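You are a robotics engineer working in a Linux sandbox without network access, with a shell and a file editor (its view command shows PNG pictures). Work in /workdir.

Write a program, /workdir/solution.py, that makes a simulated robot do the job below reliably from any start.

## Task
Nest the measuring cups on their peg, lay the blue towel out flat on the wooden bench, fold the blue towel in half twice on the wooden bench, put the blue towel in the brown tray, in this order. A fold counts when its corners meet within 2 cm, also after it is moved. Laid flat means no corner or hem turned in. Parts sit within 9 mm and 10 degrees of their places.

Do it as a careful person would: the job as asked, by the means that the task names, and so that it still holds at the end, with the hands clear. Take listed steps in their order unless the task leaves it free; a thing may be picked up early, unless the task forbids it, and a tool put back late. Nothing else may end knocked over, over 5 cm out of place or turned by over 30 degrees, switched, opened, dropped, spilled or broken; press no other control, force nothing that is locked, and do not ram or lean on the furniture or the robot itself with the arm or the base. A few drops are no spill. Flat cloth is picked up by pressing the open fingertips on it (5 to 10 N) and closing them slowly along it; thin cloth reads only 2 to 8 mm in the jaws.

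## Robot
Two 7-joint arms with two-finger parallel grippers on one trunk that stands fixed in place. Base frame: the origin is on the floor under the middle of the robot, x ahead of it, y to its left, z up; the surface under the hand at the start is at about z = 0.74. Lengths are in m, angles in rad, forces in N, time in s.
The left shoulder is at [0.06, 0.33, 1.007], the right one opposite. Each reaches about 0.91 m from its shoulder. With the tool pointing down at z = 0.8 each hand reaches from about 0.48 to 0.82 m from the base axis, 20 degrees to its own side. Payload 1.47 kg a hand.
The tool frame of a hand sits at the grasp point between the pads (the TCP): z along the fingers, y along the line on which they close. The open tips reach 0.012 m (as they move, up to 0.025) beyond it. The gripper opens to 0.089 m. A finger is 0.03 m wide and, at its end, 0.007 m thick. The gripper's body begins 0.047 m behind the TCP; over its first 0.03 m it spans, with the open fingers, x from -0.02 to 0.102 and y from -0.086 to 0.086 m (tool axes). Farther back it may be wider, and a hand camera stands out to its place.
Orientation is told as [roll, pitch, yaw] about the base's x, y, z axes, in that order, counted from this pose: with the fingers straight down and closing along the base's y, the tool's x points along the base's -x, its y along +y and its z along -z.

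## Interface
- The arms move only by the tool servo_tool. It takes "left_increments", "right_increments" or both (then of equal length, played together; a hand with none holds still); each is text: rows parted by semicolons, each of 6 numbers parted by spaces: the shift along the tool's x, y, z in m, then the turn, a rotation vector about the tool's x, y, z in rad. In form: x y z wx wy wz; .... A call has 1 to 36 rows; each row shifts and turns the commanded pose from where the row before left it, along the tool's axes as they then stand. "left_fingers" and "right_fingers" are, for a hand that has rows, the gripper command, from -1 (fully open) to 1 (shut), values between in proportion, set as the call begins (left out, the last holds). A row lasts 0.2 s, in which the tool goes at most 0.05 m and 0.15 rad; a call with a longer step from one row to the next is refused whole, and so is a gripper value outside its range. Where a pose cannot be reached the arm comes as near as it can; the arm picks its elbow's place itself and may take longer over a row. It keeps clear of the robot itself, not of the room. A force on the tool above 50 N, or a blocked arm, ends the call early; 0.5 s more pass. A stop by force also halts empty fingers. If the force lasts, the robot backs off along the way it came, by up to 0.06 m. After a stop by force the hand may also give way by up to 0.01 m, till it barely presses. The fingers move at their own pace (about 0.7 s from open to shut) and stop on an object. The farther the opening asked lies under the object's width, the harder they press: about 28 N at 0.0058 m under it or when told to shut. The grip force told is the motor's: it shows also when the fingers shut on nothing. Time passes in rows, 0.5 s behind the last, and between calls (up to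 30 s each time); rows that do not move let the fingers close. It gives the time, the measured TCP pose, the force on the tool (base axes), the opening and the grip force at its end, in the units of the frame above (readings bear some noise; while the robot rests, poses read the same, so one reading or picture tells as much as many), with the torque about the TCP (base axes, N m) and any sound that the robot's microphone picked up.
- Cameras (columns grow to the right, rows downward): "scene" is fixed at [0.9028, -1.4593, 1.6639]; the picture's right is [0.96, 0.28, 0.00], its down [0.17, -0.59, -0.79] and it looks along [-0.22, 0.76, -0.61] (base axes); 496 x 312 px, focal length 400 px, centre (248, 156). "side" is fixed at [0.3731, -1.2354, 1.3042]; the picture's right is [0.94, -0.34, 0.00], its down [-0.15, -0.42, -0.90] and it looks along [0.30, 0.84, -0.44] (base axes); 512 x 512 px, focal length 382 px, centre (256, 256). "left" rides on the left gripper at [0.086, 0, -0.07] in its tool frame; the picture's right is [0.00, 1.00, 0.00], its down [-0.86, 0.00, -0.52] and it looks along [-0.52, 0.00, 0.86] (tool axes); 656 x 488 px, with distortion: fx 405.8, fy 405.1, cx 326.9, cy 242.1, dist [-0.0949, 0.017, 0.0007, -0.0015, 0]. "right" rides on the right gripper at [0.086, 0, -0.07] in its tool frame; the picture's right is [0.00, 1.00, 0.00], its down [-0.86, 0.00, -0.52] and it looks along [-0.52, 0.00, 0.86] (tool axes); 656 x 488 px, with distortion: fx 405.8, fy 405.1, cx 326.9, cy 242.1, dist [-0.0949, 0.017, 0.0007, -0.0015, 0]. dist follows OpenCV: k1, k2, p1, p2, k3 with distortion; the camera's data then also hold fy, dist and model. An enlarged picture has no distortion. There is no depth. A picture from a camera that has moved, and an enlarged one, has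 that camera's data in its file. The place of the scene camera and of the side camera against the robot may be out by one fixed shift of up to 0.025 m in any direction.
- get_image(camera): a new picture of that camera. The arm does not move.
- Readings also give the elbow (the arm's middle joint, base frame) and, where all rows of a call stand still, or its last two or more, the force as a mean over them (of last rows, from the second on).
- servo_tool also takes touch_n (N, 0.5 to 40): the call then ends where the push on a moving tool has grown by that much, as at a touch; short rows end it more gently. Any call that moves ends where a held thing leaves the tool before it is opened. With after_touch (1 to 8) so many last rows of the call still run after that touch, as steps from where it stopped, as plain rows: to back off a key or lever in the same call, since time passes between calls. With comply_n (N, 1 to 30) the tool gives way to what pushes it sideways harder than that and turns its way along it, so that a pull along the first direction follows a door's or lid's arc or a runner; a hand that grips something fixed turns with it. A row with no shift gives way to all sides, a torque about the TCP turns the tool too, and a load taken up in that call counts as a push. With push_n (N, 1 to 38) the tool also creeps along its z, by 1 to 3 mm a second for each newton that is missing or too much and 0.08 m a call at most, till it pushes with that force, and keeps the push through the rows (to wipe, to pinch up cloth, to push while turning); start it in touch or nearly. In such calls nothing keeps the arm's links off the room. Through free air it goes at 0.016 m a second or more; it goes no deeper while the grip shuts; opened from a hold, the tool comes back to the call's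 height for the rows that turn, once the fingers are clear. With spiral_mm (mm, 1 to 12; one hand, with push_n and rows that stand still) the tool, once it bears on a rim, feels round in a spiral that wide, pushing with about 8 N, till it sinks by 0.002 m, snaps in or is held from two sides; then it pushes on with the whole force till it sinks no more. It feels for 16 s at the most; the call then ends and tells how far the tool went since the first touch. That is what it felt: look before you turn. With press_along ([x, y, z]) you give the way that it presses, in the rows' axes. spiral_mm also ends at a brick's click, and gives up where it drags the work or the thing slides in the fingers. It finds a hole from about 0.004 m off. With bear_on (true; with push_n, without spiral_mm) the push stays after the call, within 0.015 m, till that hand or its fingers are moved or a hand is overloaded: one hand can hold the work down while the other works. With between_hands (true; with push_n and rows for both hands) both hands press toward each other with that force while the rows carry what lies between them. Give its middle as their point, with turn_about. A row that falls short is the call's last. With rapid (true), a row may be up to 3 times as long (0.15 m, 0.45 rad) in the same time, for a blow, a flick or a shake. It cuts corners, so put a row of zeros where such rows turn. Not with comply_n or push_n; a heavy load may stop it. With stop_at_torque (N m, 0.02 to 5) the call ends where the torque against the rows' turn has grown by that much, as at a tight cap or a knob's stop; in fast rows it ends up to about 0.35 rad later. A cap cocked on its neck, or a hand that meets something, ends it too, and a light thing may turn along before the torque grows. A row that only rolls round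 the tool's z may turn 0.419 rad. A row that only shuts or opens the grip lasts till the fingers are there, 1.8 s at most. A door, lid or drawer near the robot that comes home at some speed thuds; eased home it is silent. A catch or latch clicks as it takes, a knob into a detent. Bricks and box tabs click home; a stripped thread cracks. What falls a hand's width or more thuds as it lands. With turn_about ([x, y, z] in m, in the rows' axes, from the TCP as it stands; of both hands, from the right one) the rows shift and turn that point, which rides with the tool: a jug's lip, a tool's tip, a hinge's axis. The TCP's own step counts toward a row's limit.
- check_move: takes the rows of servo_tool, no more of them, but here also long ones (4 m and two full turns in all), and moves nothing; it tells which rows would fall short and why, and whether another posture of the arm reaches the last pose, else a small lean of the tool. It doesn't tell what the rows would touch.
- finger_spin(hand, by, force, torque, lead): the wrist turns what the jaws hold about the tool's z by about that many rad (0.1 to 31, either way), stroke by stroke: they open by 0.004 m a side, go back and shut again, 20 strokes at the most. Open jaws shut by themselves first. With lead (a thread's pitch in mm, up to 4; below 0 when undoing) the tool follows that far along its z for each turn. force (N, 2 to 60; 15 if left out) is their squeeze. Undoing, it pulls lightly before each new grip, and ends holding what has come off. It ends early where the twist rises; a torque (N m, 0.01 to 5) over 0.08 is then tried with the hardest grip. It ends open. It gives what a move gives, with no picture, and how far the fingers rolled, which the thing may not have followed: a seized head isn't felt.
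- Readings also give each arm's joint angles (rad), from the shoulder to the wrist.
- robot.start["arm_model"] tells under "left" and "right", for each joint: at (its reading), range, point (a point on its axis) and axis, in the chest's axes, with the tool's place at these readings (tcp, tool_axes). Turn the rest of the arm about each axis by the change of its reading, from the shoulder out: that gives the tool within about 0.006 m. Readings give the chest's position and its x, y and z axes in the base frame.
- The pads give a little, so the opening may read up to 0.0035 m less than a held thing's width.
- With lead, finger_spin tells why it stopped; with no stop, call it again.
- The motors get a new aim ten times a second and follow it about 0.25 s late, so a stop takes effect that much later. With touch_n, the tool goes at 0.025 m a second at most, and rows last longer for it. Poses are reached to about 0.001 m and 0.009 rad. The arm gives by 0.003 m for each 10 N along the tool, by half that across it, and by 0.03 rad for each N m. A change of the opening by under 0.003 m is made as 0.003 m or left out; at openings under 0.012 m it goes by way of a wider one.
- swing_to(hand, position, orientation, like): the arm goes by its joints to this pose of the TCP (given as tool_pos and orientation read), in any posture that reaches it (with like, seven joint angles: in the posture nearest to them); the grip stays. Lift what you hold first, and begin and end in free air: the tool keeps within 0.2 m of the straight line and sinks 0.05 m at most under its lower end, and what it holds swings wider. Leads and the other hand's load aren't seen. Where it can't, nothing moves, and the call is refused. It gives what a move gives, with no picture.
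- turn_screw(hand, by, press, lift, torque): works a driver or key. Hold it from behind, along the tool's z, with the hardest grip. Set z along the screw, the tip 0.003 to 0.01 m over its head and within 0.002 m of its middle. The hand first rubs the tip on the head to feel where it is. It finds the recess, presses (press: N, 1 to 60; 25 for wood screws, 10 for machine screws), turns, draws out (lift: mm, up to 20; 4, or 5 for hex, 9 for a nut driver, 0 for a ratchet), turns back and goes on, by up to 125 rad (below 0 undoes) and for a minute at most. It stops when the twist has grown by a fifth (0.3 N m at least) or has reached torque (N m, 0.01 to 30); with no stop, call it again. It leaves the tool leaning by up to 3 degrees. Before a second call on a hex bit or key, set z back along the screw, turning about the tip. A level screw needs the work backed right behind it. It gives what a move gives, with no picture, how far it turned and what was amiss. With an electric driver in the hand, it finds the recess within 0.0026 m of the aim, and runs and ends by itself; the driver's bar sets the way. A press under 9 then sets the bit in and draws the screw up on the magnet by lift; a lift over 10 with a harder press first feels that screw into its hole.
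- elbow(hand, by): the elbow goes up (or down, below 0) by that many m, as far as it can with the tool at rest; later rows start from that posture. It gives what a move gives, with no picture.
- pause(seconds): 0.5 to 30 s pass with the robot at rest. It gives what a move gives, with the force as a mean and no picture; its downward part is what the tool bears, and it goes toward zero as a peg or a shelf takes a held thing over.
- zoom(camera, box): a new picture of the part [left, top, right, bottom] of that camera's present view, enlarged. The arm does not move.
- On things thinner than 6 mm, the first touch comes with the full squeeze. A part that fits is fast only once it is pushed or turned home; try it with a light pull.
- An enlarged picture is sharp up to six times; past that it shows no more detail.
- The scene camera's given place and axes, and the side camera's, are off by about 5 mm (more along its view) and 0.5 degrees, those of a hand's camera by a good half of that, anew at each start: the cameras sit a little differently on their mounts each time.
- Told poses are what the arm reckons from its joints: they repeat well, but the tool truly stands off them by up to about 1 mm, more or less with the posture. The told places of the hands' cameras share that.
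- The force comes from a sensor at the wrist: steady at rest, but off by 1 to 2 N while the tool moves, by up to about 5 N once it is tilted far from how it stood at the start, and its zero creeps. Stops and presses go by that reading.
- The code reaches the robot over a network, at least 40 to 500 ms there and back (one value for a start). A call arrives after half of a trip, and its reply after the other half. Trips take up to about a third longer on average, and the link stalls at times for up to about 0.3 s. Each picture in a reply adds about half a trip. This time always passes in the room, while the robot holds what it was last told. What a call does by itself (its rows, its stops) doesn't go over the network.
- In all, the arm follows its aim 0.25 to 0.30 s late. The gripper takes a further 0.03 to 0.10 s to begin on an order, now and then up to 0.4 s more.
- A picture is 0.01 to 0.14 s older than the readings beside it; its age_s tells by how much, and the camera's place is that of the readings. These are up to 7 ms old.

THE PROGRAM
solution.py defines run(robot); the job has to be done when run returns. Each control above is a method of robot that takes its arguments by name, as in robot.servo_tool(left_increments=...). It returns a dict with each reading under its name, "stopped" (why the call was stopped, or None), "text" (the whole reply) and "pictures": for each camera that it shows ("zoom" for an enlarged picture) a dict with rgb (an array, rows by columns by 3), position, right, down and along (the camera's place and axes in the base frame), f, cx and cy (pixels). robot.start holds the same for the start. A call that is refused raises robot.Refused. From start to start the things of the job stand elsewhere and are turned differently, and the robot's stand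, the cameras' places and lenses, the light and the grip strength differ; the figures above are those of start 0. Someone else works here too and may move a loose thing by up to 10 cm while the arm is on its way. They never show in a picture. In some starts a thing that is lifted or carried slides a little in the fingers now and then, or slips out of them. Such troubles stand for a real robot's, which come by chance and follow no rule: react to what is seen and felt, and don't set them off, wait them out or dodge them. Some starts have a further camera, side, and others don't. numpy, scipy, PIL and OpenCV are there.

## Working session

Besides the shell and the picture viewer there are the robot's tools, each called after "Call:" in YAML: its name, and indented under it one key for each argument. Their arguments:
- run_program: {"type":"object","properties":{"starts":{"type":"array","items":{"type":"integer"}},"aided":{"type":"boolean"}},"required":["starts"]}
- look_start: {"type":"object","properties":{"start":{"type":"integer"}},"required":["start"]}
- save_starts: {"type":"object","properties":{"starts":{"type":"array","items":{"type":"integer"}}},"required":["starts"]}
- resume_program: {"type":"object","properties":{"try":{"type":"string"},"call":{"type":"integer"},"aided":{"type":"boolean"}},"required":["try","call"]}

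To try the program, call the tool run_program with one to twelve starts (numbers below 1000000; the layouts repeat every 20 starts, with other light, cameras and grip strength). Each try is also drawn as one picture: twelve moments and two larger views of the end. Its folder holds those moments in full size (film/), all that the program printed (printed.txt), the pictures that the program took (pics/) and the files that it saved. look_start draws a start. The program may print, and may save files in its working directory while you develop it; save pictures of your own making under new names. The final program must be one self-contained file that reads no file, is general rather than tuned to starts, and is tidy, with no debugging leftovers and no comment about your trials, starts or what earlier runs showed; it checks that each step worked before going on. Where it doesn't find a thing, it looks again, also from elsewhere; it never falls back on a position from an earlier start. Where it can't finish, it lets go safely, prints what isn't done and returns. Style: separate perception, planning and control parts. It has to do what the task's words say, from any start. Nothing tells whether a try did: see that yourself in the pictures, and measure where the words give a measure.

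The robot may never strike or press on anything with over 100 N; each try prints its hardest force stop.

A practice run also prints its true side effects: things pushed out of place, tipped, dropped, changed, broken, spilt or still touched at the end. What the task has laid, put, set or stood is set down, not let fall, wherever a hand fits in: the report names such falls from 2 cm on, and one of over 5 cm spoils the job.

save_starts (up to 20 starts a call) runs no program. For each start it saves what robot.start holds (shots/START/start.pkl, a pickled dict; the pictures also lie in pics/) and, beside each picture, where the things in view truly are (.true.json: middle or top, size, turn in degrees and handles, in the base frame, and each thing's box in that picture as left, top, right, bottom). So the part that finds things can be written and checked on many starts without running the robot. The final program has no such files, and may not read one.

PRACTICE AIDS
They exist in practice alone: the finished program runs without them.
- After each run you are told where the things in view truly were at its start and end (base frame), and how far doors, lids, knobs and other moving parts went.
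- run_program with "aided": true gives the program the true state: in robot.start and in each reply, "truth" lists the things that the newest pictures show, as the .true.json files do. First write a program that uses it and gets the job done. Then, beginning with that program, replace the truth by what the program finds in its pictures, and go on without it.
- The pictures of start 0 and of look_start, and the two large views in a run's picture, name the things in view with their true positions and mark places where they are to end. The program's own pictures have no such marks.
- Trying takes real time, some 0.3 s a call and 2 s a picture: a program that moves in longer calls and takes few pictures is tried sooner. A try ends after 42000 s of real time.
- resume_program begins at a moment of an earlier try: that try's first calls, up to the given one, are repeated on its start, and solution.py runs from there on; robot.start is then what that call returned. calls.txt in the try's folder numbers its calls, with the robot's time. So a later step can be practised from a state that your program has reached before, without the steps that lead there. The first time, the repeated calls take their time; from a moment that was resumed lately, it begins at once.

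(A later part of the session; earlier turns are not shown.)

```bash
cd /workdir && cat dev/dbg.py dev/towel_dbg.py dev/towelviz.py dev/force.py dev/fake.py mkt.sh mk.sh sum.sh; cat src/00_head.py
```

```text
# ---- development only ----
import time, os, pickle, builtins
np.set_printoptions(precision=3, suppress=True, linewidth=250)
_log = open('log.txt', 'a')
def log(*a): builtins.print(*a, file=_log, flush=True)
def start_no():
    import re
    m = re.search(r'start(\d+)', os.getcwd()); return int(m.group(1)) if m else 0
class Spy:
    def __init__(s, robot):
        s._r = robot; s.start = robot.start; s.Refused = robot.Refused; s.n = 0; s.truth = robot.start.get('truth'); s.t = 0
    def __getattr__(s, name):
        f = getattr(s._r, name)
        def call(**kw):
            t = time.time(); s.n += 1
            try: r = f(**kw)
            except s.Refused as e:
                log('#%d %s REFUSED %s' % (s.n, name, str(e)[:200])); raise
            if r.get('truth'): s.truth = r['truth']
            if 'time' in r:
                s.t = r['time']
                hs = [h for h in HANDS if h + '_increments' in kw or kw.get('hand') == h] or HANDS
                opts = {k: v for k, v in kw.items() if 'incr' not in k and k not in ('position', 'orientation', 'like', 'hand')}
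                rows = [kw[k].count(';') + 1 for k in kw if 'incr' in k]
                log('#%d t=%.1f w=%.0f %s%s %s' % (s.n, r['time'], time.time() - t, name[:5], rows[:1], ' '.join('%s=%s' % (k[:8], round(v, 2) if isinstance(v, float) else v) for k, v in opts.items())),
                    ' | '.join('%s %s %s F%s op%.4f/%.0f q%s' % (h[0], np.array(r[h + '_tool_pos']), np.round(r[h + '_orientation'], 2), np.array(r[h + '_contact_force']), r[h + '_opening'], r[h + '_gripper_force'], np.round(r[h + '_joint angles'], 1)) for h in hs),
                    (r['stopped'] or '')[:110], r.get('sound', ''))
            else: log('#%d %s %s' % (s.n, name, kw.get('camera', '')))
            return r
        return call
    def thing(s, key):
        for t in s.truth or []:
            if key in t['name']: return t
    def towel(s, cam='scene'):
        s.get_image(camera=cam); t = s.thing('towel')
        if t: log('   TOWEL open', t.get('lies_open'), 'top', t.get('top_z'), t.get('own_corners'), {k: v for k, v in t.items() if k not in ('name', 'centre', 'corners', 'top_z', 'own_corners', 'lies_open', 'box')})
        return t
def report(r, cup):
    t = r.thing(cup.name + ' measuring') if r.truth else None
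    out = 'share %.2f at %s tilt %.1f yaw %.1f' % (cup.share, cup.pose.place * 1000, np.degrees(cup.tilt), np.degrees(heading(cup.pose.axes[:, 0])))
    if t:
        mid = cup.pose.apply([(HANDLE_END - CUP_RADIUS[cup.name]) / 2, 0, (-CUP_HEIGHT + PEG_HEIGHT * (cup.name == 'teal')) / 2])
        out += ' | err %s yaw %.1f truetilt %s' % (np.round((mid - t['centre']) * 1000, 1), np.degrees(wrap(heading(cup.pose.axes[:, 0]) - np.radians(t['yaw'] - 90))), t.get('tilt'))
    return out
import glob, json
def truth_of(job, corner):
    t = job.arms.robot.thing('towel')
    if not t: return ''
    K = np.array(t['own_corners'])
    if isinstance(corner, np.ndarray):
        d = np.linalg.norm(K[:, :2] - corner, axis=1); return '(%.2f %.2f) #%d@%.0f' % (*corner, d.argmin(), d.min() * 1000)
    k = np.linalg.norm(K[:, :2] - corner.place, axis=1).argmin()
    return '%s gap%.0f true#%d err %s z%.3f' % (corner.hem, corner.gap * 1000, k, np.round((corner.place - K[k, :2]) * 1000), K[k, 2])
NLOOK = [0]
def record(job, towel):
    r = job.arms.robot; t = r.thing('towel'); NLOOK[0] += 1
    log('LOOK', NLOOK[0], 'call', r.n, 't=%.0f' % r.t, 'held []', 'area %.3f' % (towel.area / .1512 if towel.found else 0), 'open', t and t.get('lies_open'),
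        [('%.2f' % c.score, truth_of(job, c)) for c in towel.corners] if towel.found and not FOLDED[0] else '', t and t['own_corners'])
    if towel.found and (towel.area > 0.13 or FOLDED[0]):
        q = Quad(towel); log('  QUAD sides', q.sides, 'gaps', np.round(q.gaps * 1000), 'len', np.round(np.array(q.lengths) * 1000).astype(int), 'wid', np.round(np.array(q.widths) * 1000).astype(int))
    y = job.scene.lane if not towel.found or abs(towel.middle[1] - job.scene.lane) < 0.15 else towel.middle[1]
    im = draw_map(towel, (0.2, y - 0.3), (0.84, y + 0.3), extra=t['own_corners'] if t else (), corners=not FOLDED[0])
    cv2.imwrite('map_%02d.png' % NLOOK[0], im); MAP0[0] = np.array([0.2, y - 0.3])
FOLDED = [0]
def tell_plan(job, towel, plan, took):
    if not plan: return log('ACTION none took %.1f' % took)
    pair = plan[0]
    kind = 'hem' if all(p.hold.depth for p in pair) else 'edge' if any(p.hold.depth for p in pair) else 'blind'
    log('ACTION', kind, '%.2f' % pair[0].cost, 'best %.2f' % hold_pairs(towel)[0][0], [truth_of(job.hands, p.hold.spot) for p in pair], 'faces', [int(p.face()) for p in pair], 'lean', [round(p.lean, 2) for p in pair], 'took %.1f' % took)
    f = 'map_%02d.png' % NLOOK[0]; im = cv2.imread(f)
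    if im is not None:
        for p in pair:
            a, b = ((np.array([p.hold.spot + k * PINCH / 2 * p.hold.inward for k in (1, -1)]) - MAP0[0]) / 0.002)[:, ::-1].round().astype(int)
            cv2.line(im, tuple(a), tuple(b), (0, 0, 255) if p.hand == 'left' else (0, 140, 255), 3)
        cv2.imwrite(f, im)
MAP0 = [0]
SHOTS = []
def shot(hands, tag, which=HANDS):
    for h in which:
        p = hands.arms.robot.get_image(camera=h)['pictures'][h]
        im = p['rgb'][190:420, 97:557, ::-1].copy(); cv2.putText(im, h[0] + ' ' + tag, (3, 14), 0, 0.45, (0, 255, 255), 1)
        SHOTS.append(im); cv2.imwrite('shot_%02d.png' % len(SHOTS), im)
    t = hands.arms.robot.thing('towel'); log('  SHOT', len(SHOTS), tag, t and t['own_corners'], t and t['top_z'])
def corner_errors(r, q):
    t = r.thing('towel')
    if t:
        K = np.array(t['own_corners']); k = np.linalg.norm(K[:, None, :2] - q.corners, axis=2).argmin(1); inward = np.sign(q.corners.mean(0) - q.corners[k])
        log('  CORNERS', np.round(np.c_[(K[:, :2] - q.corners[k]) * inward, K[:, 2] - 0.741] * 1000).astype(int).tolist(), 'near', [int(x) for x in np.flatnonzero(K[:, 0] < q.corners[:, 0].mean())], 'flat', q.is_flat())
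def setup(robot, cups=True):
    r = Spy(robot); arms = Arms(r); eyes = Eyes(arms)
    views = survey(arms, eyes)
    job = CupJob(arms, eyes, views['left'])
    tray = find_tray(views['right'])
    edge = find_bench_edge(views['left'] + views['right'])
    if cups:
        arms.travel({'right': rest_pose('right')}); log('CUPS', job.run())
    scene = Scene(edge, tray, job.board, [c for c in job.cups.values() if c and (cups or job.board.gap(c.pose.place) < 0)])
    log('SCENE edge %.3f lane %.3f' % (edge, scene.lane), scene.bed.middle, scene.bed.angle)
    return r, arms, eyes, ClothHands(arms, eyes, scene)

def fold_errors(r, tag):
    t = r.thing('towel'); K = np.array(t['own_corners']) if t else None
    if t: log('ERR', tag, 'pairs', np.round((K[0] - K[1]) * 1000), np.round((K[3] - K[2]) * 1000), 'max4 %.0f' % (1000 * max(np.linalg.norm(a - b) for a in K for b in K)), 'flat4 %.0f' % (1000 * max(np.linalg.norm((a - b)[:2]) for a in K for b in K)), 'top', t['top_z'], np.round((K - K.mean(0) * [1, 1, 0] - [0, 0, 0.741]) * 1000).astype(int).tolist())
def load_pic(f):
    d = json.load(open(f[:-4] + '.json')); d['rgb'] = cv2.imread(f)[:, :, ::-1].copy(); return d
def resume_setup(robot, run):
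    """Rebuilds what the survey of an earlier try found."""
    first = pickle.load(open('/workdir/shots/%d/start.pkl' % start_no(), 'rb'))
    r = Spy(robot); now = dict(robot.start); r.start = first
    arms = Arms(r); eyes = Eyes(arms); views = {}
    for hand in HANDS:
        pics = [load_pic(f) for f in sorted(glob.glob('/workdir/runs/%s_start%d/pics/*_%s.png' % (run, start_no(), hand)))[1:5]]
        tools = [told_pose(p) * eyes.tool_in_camera[hand] for p in pics]
        views[hand] = eyes.calibrate(hand, [(p, t, [t.apply(part) for part in finger_parts(FULL_OPENING)]) for p, t in zip(pics, tools)])[1:]
    job = CupJob(arms, eyes, views['left'])
    scene = Scene(find_bench_edge(views['left'] + views['right']), find_tray(views['right']), job.board, [job.cups['teal']])
    arms.state = now; arms.aim = {hand: arms.pose(hand) for hand in HANDS}
    return r, arms, eyes, ClothHands(arms, eyes, scene)
def run_no():
    import re
    m = re.search(r'(\d+)_', os.path.basename(os.getcwd())); return int(m.group(1)) if m else 0

def frame_errors(K):
    """Corners relative to their mean, along the hands' line (y) and across it."""
    return np.round((K - K.mean(0) * [1, 1, 0] - [0, 0, 0.741]) * 1000).astype(int).tolist()
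def peek(hands, tag):
    r = hands.arms.robot
    if type(r._r).__name__ == 'Fake': return
    p = np.mean([hands.tips(h) for h in hands.held], 0) - [0.03 * (tag in ('laid',)), 0, 0.09 * (tag in ('hang',))]
    d = r.start['pictures']['scene']; v = p - d['position']; z = v @ d['along']
    u, w = d['cx'] + d['f'] * (v @ d['right']) / z, d['cy'] + d['f'] * (v @ d['down']) / z
    box = [int(max(u - 62, 0)), int(max(w - 44, 0))]; box += [box[0] + 124, box[1] + 88]
    try:
        im = r.zoom(camera='scene', box=box)['pictures']['zoom']['rgb'][:, :, ::-1]
        im = cv2.resize(im, (460, 326), interpolation=cv2.INTER_AREA); cv2.putText(im, tag, (3, 30), 0, 0.45, (0, 255, 255), 1)
        PEEKS.append(tag); cv2.imwrite('peek_%02d.png' % len(PEEKS), im)
    except Exception as e: log('peek failed', e)
    t = r.thing('towel')
    if t: log('  PEEK', len(PEEKS), tag, np.array(t['own_corners']).mean(0), frame_errors(np.array(t['own_corners'])))
PEEKS = []

def SKIP_CUPS(job): return type(job.arms.robot._r).__name__ == 'Fake'
def tray_truth(r):
    t = r.thing('brown tray'); return t and (t['centre'], round(np.radians(t['yaw'] + 90), 3))
def tell_curls(hands, quad, curls):
    r = hands.arms.robot; t = r.thing('towel'); out = ''
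    if t:
        K = np.array(t['own_corners'])
        for k, c in zip((1, 2, 0, 3), curls):
            i = np.linalg.norm(K[:, :2] - quad.corners[k], axis=1).argmin(); inward = np.sign(quad.corners.mean(0) - quad.corners[k])
            out += ' | q%d #%d side %.0f top %.0f true %s' % (k, i, c * 1000, quad.gaps[k] * 1000, np.round(np.r_[(K[i, :2] - quad.corners[k]) * inward, K[i, 2] - 0.741] * 1000).astype(int).tolist())
    log('  CURLS', np.round(np.array(curls) * 1000).astype(int).tolist(), 'call', r.n, out)
def tell_cover(hands, was_open):
    view = hands.eyes.overview(Rectangle(hands.scene.in_lane(0.54), 0.0, (0.1, 0.2)))
    log('  COVER %.2f' % cloth_share(view, Rectangle(hands.scene.in_lane(0.24), 0.0, (0.08, 0.22))), was_open, 'call', hands.arms.robot.n)
FORCE = {}
def forced(job, stage, slack):
    if slack == 0 and FORCE.get(start_no()) == stage:
        log('ACTION FORCED redo'); return 0
    return stage
def check(job, towel, top_hem, stage):
    fold_errors(job.arms.robot, ('fold1', 'fold2', 'tray')[job.done - 1])
    log('RESULT', job.done, '->', stage, 't=%.0f' % job.arms.robot.t, top_hem[0], 'short', [round(1000 * towel.quad.shortfall(k, towel.views, top_hem)) for k in ([1, 2], [2], [1])[job.done - 1]], 'tray %.2f' % towel.tray_around())
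    if job.done >= 2 and stage >= 3 and CLOSEUP:
        c = towel.quad.corners[2 if job.done == 2 else 1]
        job.arms.reach({'right': overhead(job.arms.model['right'], 0.8 * c + 0.2 * towel.middle, 0.22)}); job.hands.eyes.look('right'); log('CLOSEUP call', job.arms.robot.n)
CLOSEUP = False
def measure(hands, pair, tag):
    t = hands.arms.robot.thing('towel')
    if not t: return
    K = np.array(t['own_corners']); h = pair[1].hold
    left = normal(h.along); d = np.c_[(K[:, :2] - h.spot) @ left, (K[:, :2] - h.spot) @ h.along, K[:, 2] - 0.741] * 1000
    log('  M', tag, 'y', d[:, 0].round().astype(int).tolist(), 'x', d[:, 1].round().astype(int).tolist(), 'z', d[:, 2].round().astype(int).tolist(), 'op', hands.arms.opening('left'), hands.arms.opening('right'))
def draw_map(m, low=(0.2,-0.5), high=(0.86,0.22), sc=1.0, extra=(), corners=True):
    g=Grid(0.002/sc,low,high)
    v=m.views[0]; px=v.project(np.dstack([g.xy,np.full(g.xy.shape[:2],CLOTH_Z)])); im=sample(v.rgb,px)[...,::-1].astype(np.uint8).copy(); im[~v.shows(px)]//=3
    P=lambda p:tuple(np.round(g.cells(p)).astype(int))
    if m.found:
        for p in m.outline[::3]: cv2.circle(im,P(p),0,(0,200,0))
        for c in m.corners if corners else []:
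            cv2.line(im,P(c.place),P(c.at(0.05,0)),(0,255,0)); cv2.line(im,P(c.place),P(c.at(0,0.025)),(0,255,0))
            cv2.putText(im,'%s%.0f/%.0f'%(c.hem[0],c.score*100,c.gap*1000),P(c.at(-0.015,-0.02)),0,0.4,(0,0,0),1,cv2.LINE_AA)
    for p in extra: cv2.circle(im,P(p),3,(255,0,255),1)
    return im
FORCE.update({52: 2, 53: 2, 54: 3, 55: 3, 56: 4, 57: 4})
"""A kinematic stand-in for the robot with painted pictures, to catch plain coding errors before a try."""
import pickle, sys, os, inspect
os.makedirs('/workdir/tmp/fake_start1', exist_ok=True); os.chdir('/workdir/tmp/fake_start1'); open('log.txt','w').close()
exec(open('/workdir/solution.py').read())
WOOD, BLU, WHI, BRO, GRE = (190, 150, 95), (50, 85, 150), (185, 180, 165), (120, 85, 65), (110, 120, 120)
class Fake:
    class Refused(Exception): pass
    def __init__(s):
        s.start = pickle.load(open('/workdir/shots/1/start.pkl','rb')); s.st = dict(s.start); s.st.pop('pictures')
        s.M = {h: Kinematics(s.start, h) for h in HANDS}
        s.cam = {h: s.pose(h).inverse() * told_pose(s.start['pictures'][h]) for h in HANDS}
        s.stage = 0; s.tray = Rectangle((0.45, -0.42), 0.05, TRAY_SIZE); s.board = Rectangle((0.5, 0.36), 0.0, BOARD_SIZE)
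    def pose(s,h): return Pose(s.st[h+'_tool_pos'], Rotation.from_euler('xyz', s.st[h+'_orientation']).as_matrix() @ FINGERS_DOWN)
    def put(s,h,p):
        s.st[h+'_tool_pos']=list(p.place); s.st[h+'_orientation']=list(Rotation.from_matrix(p.axes@FINGERS_DOWN).as_euler('xyz'))
        j=s.M[h].posture(p)
        if j is None: print('OUT OF REACH',h,p.place,p.axes[:,2])
        else: s.st[h+'_joint angles']=list(j)
    def servo_tool(s, **kw):
        names=[f.function for f in inspect.stack()]
        for n,k in (('spread',1),('smooth',2),('first',3),('second',4),('put_away',5)):
            if n in names and 'seek' not in names: s.stage=k
        for h in HANDS:
            if h+'_increments' in kw:
                p=s.pose(h); rows=[np.array(r.split(),float) for r in kw[h+'_increments'].split(';')]
                for r in rows:
                    assert np.linalg.norm(r[:3])<=0.05 and np.linalg.norm(r[3:])<=0.15; p=p*Pose(r[:3],turn(r[3:]))
                s.put(h,p)
                if h+'_fingers' in kw: s.st[h+'_opening']=max(0.0035,(1-kw[h+'_fingers'])/2*FULL_OPENING)
        s.st['time']+=0.5+0.2*len(rows); return dict(s.st,stopped=None,text='')
    def pause(s,seconds): return dict(s.st,stopped=None,text='')
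    def swing_to(s,hand,position,orientation,like): s.put(hand,Pose(position,Rotation.from_euler('xyz',orientation).as_matrix()@FINGERS_DOWN)); return s.pause(0)
    def get_image(s,camera):
        p=dict(s.start['pictures'][camera])
        if camera in HANDS:
            q=s.pose(camera)*s.cam[camera]; p.update(position=q.place,right=q.axes[:,0],down=q.axes[:,1],along=q.axes[:,2])
        c=Camera(p,told_pose(p)); px=np.dstack(np.meshgrid(*map(np.arange,c.size))); xy=c.on_plane(px,0.742)[...,:2]
        im=np.zeros(xy.shape[:2]+(3,),np.uint8)+30; im[xy[...,0]>0.216]=WOOD
        im[s.tray.gap(c.on_plane(px,0.775))<0]=BRO; im[s.board.gap(xy)<0]=GRE
        t=[Rectangle((0.5,-0.03),0.2,(0.42,0.33)),Rectangle((0.36,-0.03),0,(0.45,0.336)),Rectangle((0.48,-0.03),0,(0.45,0.336)),Rectangle((0.39,-0.03),0,(0.23,0.338)),Rectangle((0.44,-0.03),np.pi/2,(0.229,0.173)),Rectangle(s.tray.middle,0.05,(0.232,0.177))][s.stage]
        u=t.local(xy)[...,0]+t.size[0]/2; on=(t.gap(xy)<0)&(xy[...,0]>0.216)
        im[on]=WHI; im[on&((u+0.002)%0.065<0.021)]=BLU
        p['rgb']=cv2.GaussianBlur(im,(0,0),0.8); return {'pictures':{camera:p}}
CupJob.run=lambda self: self.nested.update({n:Pose() for n in INNER_CUPS}) or True
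SKIP_CUPS=lambda job: False
run(Fake())
#!/bin/bash
cd /workdir; ./mk.sh src/00* src/20* src/3* src/4* src/50* src/60* src/7* src/90* dev/dbg.py dev/towelviz.py dev/towel_dbg.py "$@"
#!/bin/bash
cd /workdir; cat "$@" > solution.py; python3 -m py_compile solution.py && date
python3 /workdir/dev/dups.py
#!/bin/bash
# usage: sum.sh RUN starts...
r=$1; shift
for s in "$@"; do echo "=== $s"; grep -v '^#' runs/${r}_start$s/log.txt | sed -n '/^CUPS/,$p' | grep -v "TOWEL\|QUAD\|SHAKEN\|SCENE\|PEEK\|SHOT\|  M \|^TRAY" | sed -E -e 's/^LOOK ([0-9]+) call ([0-9]+) t=([0-9]+) held \[\] area ([0-9.]+) open ([0-9.]+).*/\nL\1 c\2 o\5/' -e "s/  PINCH \{'left': ([0-9.]+), 'right': ([0-9.]+).*/P\1\/\2/" -e 's/  SPAN ([0-9.]+).*/S\1/' -e 's/ best .* faces/ f/; s/ took.*//; s/ACTION//; s/np.float64//g; s/ lean \[\(0.0\), \(0.0\)\]//; s/array//g; s/(CURLS \[[^]]*\]).*/\1/; s/ call [0-9]+//; s/(ERR [a-z12]+) .*(max4 [0-9]+).*(top [0-9.]+).*/\1 \2 \3/; s/NO WAY.*/NO WAY/; s/, /,/g; s/ +/ /g' | tr '\n' '|' | sed -e 's/||/\n/g' -e 's/|/ /g' | cut -c1-220; echo; done
"""Nest the measuring cups, lay the towel flat, fold it twice and put it in the tray."""
from functools import cached_property, lru_cache
from itertools import combinations, product

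import cv2
import numpy as np
from scipy.spatial.transform import Rotation

HANDS = ("left", "right")
SIDE = {"left": 1.0, "right": -1.0}
OTHER = {"left": "right", "right": "left"}
UP = np.array([0.0, 0.0, 1.0])
BENCH_Z = 0.74

# ----------------------------------------------------------------------------
# Geometry
# ----------------------------------------------------------------------------
FINGERS_DOWN = np.diag([-1.0, 1.0, -1.0])


def unit(v):
    v = np.asarray(v, float)
    return v / max(np.linalg.norm(v), 1e-12)


def wrap(angle):
    return (angle + np.pi) % (2 * np.pi) - np.pi


def heading(v):
    return float(np.arctan2(v[1], v[0]))


def direction(angle):
    return np.array([np.cos(angle), np.sin(angle)])


def normal(v):
    """The plane vector turned a quarter turn counterclockwise."""
    return np.array([-v[1], v[0]])


def at_height(xy, z):
    return np.array([xy[0], xy[1], z])


def turn(vector):
    return cv2.Rodrigues(np.asarray(vector, float))[0]


def turn_vector(matrix):
    return Rotation.from_matrix(matrix).as_rotvec()


def tool_axes(yaw, lean=(0.0, 0.0)):
    """Fingers down at this yaw, then swung toward the plane vector lean by its length (rad)."""
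    return turn([lean[1], -lean[0], 0.0]) @ turn([0.0, 0.0, yaw]) @ FINGERS_DOWN


class Pose:
    """A place and axes (the columns of a rotation); a * b is b, given in the frame a."""

    def __init__(self, place=(0.0, 0.0, 0.0), axes=np.eye(3)):
        self.place, self.axes = np.array(place, float), np.array(axes, float)

    def __mul__(self, other):
        return Pose(self.apply(other.place), self.axes @ other.axes)

    def apply(self, points):
        return np.asarray(points) @ self.axes.T + self.place

    def inverse(self):
        return Pose(-self.place @ self.axes, self.axes.T)

    def moved(self, shift, twist=(0.0, 0.0, 0.0)):
        """Shifted and turned along the axes of the frame it is given in."""
        return Pose(self.place + shift, turn(twist) @ self.axes)

    def offset_from(self, other):
        """The shift and twist by which the other pose is moved onto this one."""
        return np.r_[self.place - other.place, turn_vector(self.axes @ other.axes.T)]

    def toward(self, other, share):
        return self.moved(*(share * other.offset_from(self)).reshape(2, 3))

    def angle_to(self, other):
        return float(np.linalg.norm(turn_vector(self.axes.T @ other.axes)))

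    def distance_to(self, other):
        return float(np.linalg.norm(self.place - other.place))


def circle(radius, z, x=0.0, count=64):
    angles = np.arange(count) * 2 * np.pi / count
    return np.c_[x + radius * np.cos(angles), radius * np.sin(angles), np.full(count, z)]


def box(xs, ys, zs):
    return np.array([[x, y, z] for x in xs for y in ys for z in zs], float)


# ----------------------------------------------------------------------------
# The hand, in its tool frame
# ----------------------------------------------------------------------------
FULL_OPENING = 0.0888
ARM_RADIUS = 0.06
BALL = np.r_[circle(1.08, 0.0, count=8), circle(0.76, 0.76, count=8), circle(0.76, -0.76, count=8), [UP, -UP]]
HAND_BALLS = np.array([[0.086, 0, -0.07, 0.032]] + [[0, side * 0.03, z, radius] for side in (1, -1) for z, radius in
                                                    ((-0.015, 0.03), (-0.075, 0.042), (-0.125, 0.042))])
CAMERA = Pose([0.0863, 0.0, -0.0704], turn([0, -0.5434, 0]) @ turn([0, 0, np.pi / 2]))


def tip_reach(opening):
    """How far the fingertips stand beyond the TCP; they swing on links as they close."""
    return float(np.interp(opening, [0.0, 0.02, 0.05, 0.07, FULL_OPENING], [0.0275, 0.027, 0.024, 0.0195, 0.0125]))


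def finger_parts(opening):
    """The two fingers with their links, each as the corner points of a convex body."""
    tip, pad = tip_reach(opening), opening / 2
    finger = np.r_[box((-0.016, 0.016), (pad, pad + 0.009), (tip + 0.001,)),
                   box((-0.017, 0.017), (pad, pad + 0.013), (tip - 0.04,))]
    link = box((-0.019, 0.019), (pad - 0.002, pad + 0.035), (tip - 0.038, tip - 0.075))
    return [part * [1, side, 1] for part in (finger, link) for side in (1, -1)]


def hand_parts(opening):
    """The fingers, the gripper's body and the camera with its stalk."""
    return finger_parts(opening) + [box((-0.04, 0.04), (-0.066, 0.066), (-0.06, -0.15)),
                                    np.r_[box((0.066, 0.106), (-0.022, 0.022), (-0.052, -0.088)),
                                          box((0.03,), (-0.01, 0.01), (-0.115, -0.13))]]
```

```bash
cd /workdir && cat tmp/f2.py; ls runs | cut -d_ -f1 | uniq -c | tail -12; python3 tmp/f2.py 036 037 038 039 040 041 2>&1 | cut -c1-250
```

```text
import sys,glob,re,numpy as np,ast
rows=[]
for d in sorted(sum((glob.glob(f'runs/{r}_start*') for r in sys.argv[1:]),[])):
    cor=None;closed=[];clasp=[];hang=None;n=0;tray='';f1=None
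    L=[l for l in open(d+'/log.txt') if not l.startswith('#')]
    for i,l in enumerate(L):
        if l.startswith('LOOK'): n=int(l.split()[1])
        if 'CORNERS' in l: cor=l
        if l.startswith('ACTION fold2'): closed=[];clasp=[];hang=None;before=None
        if 'CLOSED' in l: closed.append(float(l.split()[1])*1000)
        if 'CLASP' in l: clasp.append(float(l.split()[1])*1000)
        if 'M before' in l: before=[ast.literal_eval(x) for x in re.findall(r'\[[^\]]*\]',l)]
        if 'PEEK' in l and 'hang' in l: hang=ast.literal_eval(l[l.index('[['):])
        if l.startswith('ERR fold2') and cor and '[[' in l and before:
            K=np.array(ast.literal_eval(l[l.index('[['):])); C=ast.literal_eval(cor[cor.index('[['):cor.index(']]')+2]); near=ast.literal_eval(re.search(r'near (\[.*?\])',cor).group(1))
            y=before[0]; order=[[k for k in range(4) if (k in near)==a and (y[k]>0)==b] for a,b in((1,0),(0,0),(0,1),(1,1))]
            if any(len(o)!=1 for o in order): continue
            o=[x[0] for x in order]; t=next((re.search(r'max4 (\d+)',m).group(1) for m in L[i:i+14] if m.startswith('ERR tray')),'-')
            rows.append((tuple(o),int(re.search(r'max4 (\d+)',l).group(1)),'%s:%d'%(d[5:].replace('_start','s'),n),'tray',t,'z0',[C[k][2] for k in o],'cl',np.round(closed,1).tolist(),np.round(clasp,1).tolist(),'hang',hang and (np.array(hang)[o]-[0,0,min(h[2] for h in hang)]).tolist(),'end',K[o].tolist()))
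for r in sorted(rows): print(*[str(x).replace(', ',',') for x in r])
      1 029
      4 030
     12 031
     12 032
      1 033
     12 034
     12 035
      2 036
      2 037
     12 038
     12 039
     12 041
Traceback (most recent call last):
  File "/workdir/tmp/f2.py", line 5, in <module>
    L=[l for l in open(d+'/log.txt') if not l.startswith('#')]
                  ~~~~^^^^^^^^^^^^^^
FileNotFoundError: [Errno 2] No such file or directory: 'runs/036_start0/log.txt'
```

```bash
cd /workdir && python3 tmp/f2.py 038 039 041 2>&1 | cut -c1-270
```

```text
Traceback (most recent call last):
  File "/workdir/tmp/f2.py", line 14, in <module>
    if l.startswith('ERR fold2') and cor and '[[' in l and before:
                                                           ^^^^^^
NameError: name 'before' is not defined
```

```bash
cd /workdir && sed -i 's/cor=None;closed/cor=None;before=None;closed/' tmp/f2.py && python3 tmp/f2.py 038 039 041 2>&1 | cut -c1-270
```

```text
(0,1,2,3) 9 039s51:10 tray 7 z0 [0,16,0,0] cl [4.4] [4.8] hang [[21,1,1],[-5,-5,1],[-6,-2,0],[-11,8,11]] end [[3,5,0],[-2,-2,1],[-5,-1,2],[4,-2,4]]
(0,1,2,3) 14 039s42:8 tray 10 z0 [0,20,0,0] cl [3.9] [4.5] hang [[16,6,6],[1,-7,7],[-1,-3,0],[-15,4,13]] end [[1,4,0],[-4,-1,3],[-5,-2,5],[9,0,8]]
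(0,1,2,3) 16 039s41:10 tray 12 z0 [0,18,1,0] cl [4.3] [4.3] hang [[13,-17,14],[-12,2,15],[3,10,0],[-4,7,16]] end [[6,-2,0],[1,-2,2],[-9,4,3],[2,-1,3]]
(0,1,2,3) 16 041s53:16 tray 12 z0 [0,13,4,0] cl [4.0] [4.0] hang [[10,-9,3],[7,16,0],[-5,-5,2],[-13,-1,13]] end [[6,-3,0],[-7,2,2],[-4,1,3],[5,0,12]]
(0,1,2,3) 18 039s48:8 tray 12 z0 [0,8,0,0] cl [4.4] [4.0] hang [[14,-8,3],[13,2,0],[-12,0,3],[-14,5,11]] end [[9,-5,0],[-6,4,1],[-5,1,3],[2,-1,5]]
(0,1,2,3) 19 041s52:57 tray 16 z0 [0,0,0,4] cl [4.4] [4.4] hang [[13,4,2],[16,4,0],[-12,-3,5],[-16,-6,20]] end [[9,-3,0],[-8,6,0],[-3,-2,5],[4,-2,10]]
(0,1,2,3) 20 041s56:32 tray 22 z0 [1,12,3,7] cl [4.8] [4.4] hang [[18,-13,5],[8,3,0],[0,2,1],[-26,8,15]] end [[6,-7,0],[-6,3,2],[-7,1,4],[7,4,17]]
(0,1,2,3) 21 039s40:9 tray 19 z0 [0,10,1,0] cl [4.7] [7.5] hang [[25,5,13],[-4,-8,18],[-5,-3,0],[-17,4,23]] end [[6,-1,0],[7,-3,2],[-15,2,0],[3,2,4]]
(0,1,2,3) 23 039s47:7 tray 18 z0 [0,19,3,0] cl [4.0] [4.3] hang [[17,-9,1],[4,-3,0],[-7,0,0],[-14,12,5]] end [[8,-6,0],[-4,0,0],[-1,-6,8],[-2,11,11]]
(0,1,2,3) 23 041s63:15 tray 18 z0 [1,8,0,0] cl [4.1] [4.1] hang [[8,-3,7],[8,13,0],[-8,-7,2],[-9,-4,17]] end [[9,-4,0],[-9,9,6],[-6,-3,6],[5,-3,5]]
(0,1,2,3) 53 041s56:19 tray - z0 [0,9,1,7] cl [4.1] [6.8,6.5,6.0] hang [[12,-8,36],[-3,-4,37],[11,3,0],[-20,11,47]] end [[12,-10,0],[10,-1,13],[-36,12,0],[14,-2,12]]
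(1,0,3,2) 10 039s44:9 tray 7 z0 [1,0,10,0] cl [4.0] [4.4] hang [[12,1,8],[8,-2,0],[-1,9,3],[-20,-8,11]] end [[4,5,0],[0,-4,1],[-3,2,2],[-1,-3,6]]
(1,0,3,2) 10 041s60:10 tray 5 z0 [0,0,4,0] cl [4.3] [5.3] hang [[16,-1,6],[6,-4,0],[0,6,0],[-23,-1,14]] end [[5,4,0],[-1,-2,2],[-4,2,3],[1,-4,3]]
(1,0,3,2) 11 039s46:10 tray 7 z0 [0,0,8,0] cl [4.4] [5.6] hang [[9,-4,11],[4,2,0],[0,5,2],[-14,-3,6]] end [[3,5,0],[-1,0,1],[-4,-3,2],[1,-3,5]]
(1,0,3,2) 12 039s50:11 tray 8 z0 [13,0,2,0] cl [4.0] [4.8] hang [[23,-6,11],[-1,-3,0],[-8,3,0],[-14,5,8]] end [[5,4,0],[-3,-1,3],[-4,0,4],[0,-2,9]]
(1,0,3,2) 12 041s58:23 tray 5 z0 [0,0,9,0] cl [4.1] [5.2] hang [[18,-3,9],[4,-9,1],[-3,7,0],[-18,6,10]] end [[7,1,0],[-3,-1,1],[-5,1,1],[-1,-1,5]]
(1,0,3,2) 12 041s59:11 tray 10 z0 [0,3,8,0] cl [4.8] [4.8] hang [[6,2,8],[6,-8,0],[2,10,0],[-14,-4,6]] end [[2,6,0],[0,-2,1],[-2,0,2],[1,-4,6]]
(1,0,3,2) 13 039s43:7 tray 7 z0 [0,1,12,0] cl [4.0] [4.3] hang [[18,6,4],[5,-5,0],[-10,2,1],[-15,-4,8]] end [[4,8,0],[0,-2,2],[-4,-1,3],[0,-4,4]]
(1,0,3,2) 14 041s59:37 tray 11 z0 [0,6,8,0] cl [6.0] [4.8] hang [[8,7,5],[2,0,0],[4,-4,4],[-14,-2,5]] end [[1,6,0],[0,1,2],[0,-3,3],[0,-5,9]]
(1,0,3,2) 14 041s62:27 tray - z0 [4,5,1,0] cl [2.8] [4.4] hang [[16,9,7],[3,-4,2],[1,-2,0],[-19,-4,9]] end [[5,7,0],[-2,3,2],[-4,-3,3],[1,-7,5]]
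(1,0,3,2) 32 041s54:61 tray 30 z0 [0,0,12,0] cl [4.5] [4.5] hang [[8,-2,13],[7,-6,0],[-6,13,2],[-8,-5,10]] end [[1,-4,0],[-3,-10,2],[6,21,4],[-5,-7,3]]
(1,0,3,2) 51 041s57:14 tray 13 z0 [0,2,9,3] cl [4.3] [4.3] hang [[11,8,8],[8,-3,0],[-5,6,0],[-14,-9,14]] end [[32,17,5],[-12,-5,0],[-14,-5,1],[-6,-7,16]]
(1,0,3,2) 334 041s58:17 tray - z0 [0,1,10,0] cl [2.8] [0.0,0.0,0.0] hang None end [[1,-163,2],[3,-167,0],[-3,164,0],[-1,167,1]]
(2,3,0,1) 12 041s61:12 tray 9 z0 [0,0,0,0] cl [4.4] [4.4] hang [[13,-5,5],[11,-6,3],[-14,4,0],[-11,7,9]] end [[5,-1,0],[-5,2,0],[-4,0,4],[5,-1,5]]
(2,3,0,1) 19 041s55:30 tray 17 z0 [3,1,3,9] cl [4.5] [4.5] hang [[12,-8,1],[7,1,4],[-4,-6,0],[-15,12,10]] end [[4,-3,0],[-3,6,0],[-4,-3,4],[5,-1,16]]
(2,3,0,1) 25 041s55:22 tray - z0 [4,0,4,12] cl [3.9] [4.5] hang [[25,1,1],[11,-2,3],[-9,-7,0],[-28,7,17]] end [[2,-2,0],[-5,2,0],[-6,-4,4],[9,4,21]]
(2,3,0,1) 26 041s56:11 tray - z0 [0,7,0,10] cl [4.4] [4.4] hang [[18,3,2],[7,-6,0],[-6,-3,2],[-18,5,15]] end [[6,-5,0],[-1,-3,9],[-5,-1,9],[0,10,21]]
(2,3,0,1) 36 039s45:8 tray 42 z0 [0,0,0,20] cl [3.9] [4.3] hang [[18,-1,0],[19,-9,1],[-9,-8,3],[-27,18,20]] end [[6,-9,0],[-5,-7,0],[-5,-6,7],[5,20,22]]
(2,3,0,1) 56 041s59:27 tray - z0 [0,0,0,9] cl [2.8] [3.6] hang [[16,8,9],[4,5,0],[-6,-12,34],[-14,0,52]] end [[-15,9,0],[-24,13,0],[11,-15,5],[26,-6,17]]
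(3,2,1,0) 61 041s54:29 tray - z0 [11,1,0,0] cl [4.5] [7.0,4.5] hang [[25,-5,16],[3,1,0],[-11,4,30],[-18,-1,17]] end [[26,24,0],[-15,-22,3],[3,-1,16],[-15,-2,11]]
(3,2,1,0) 313 041s52:34 tray - z0 [4,0,0,7] cl [2.3] [2.8] hang [[-29,-107,42],[109,74,0],[-32,144,7],[-47,-111,37]] end [[11,-113,0],[70,58,0],[-88,177,6],[7,-121,6]]
```

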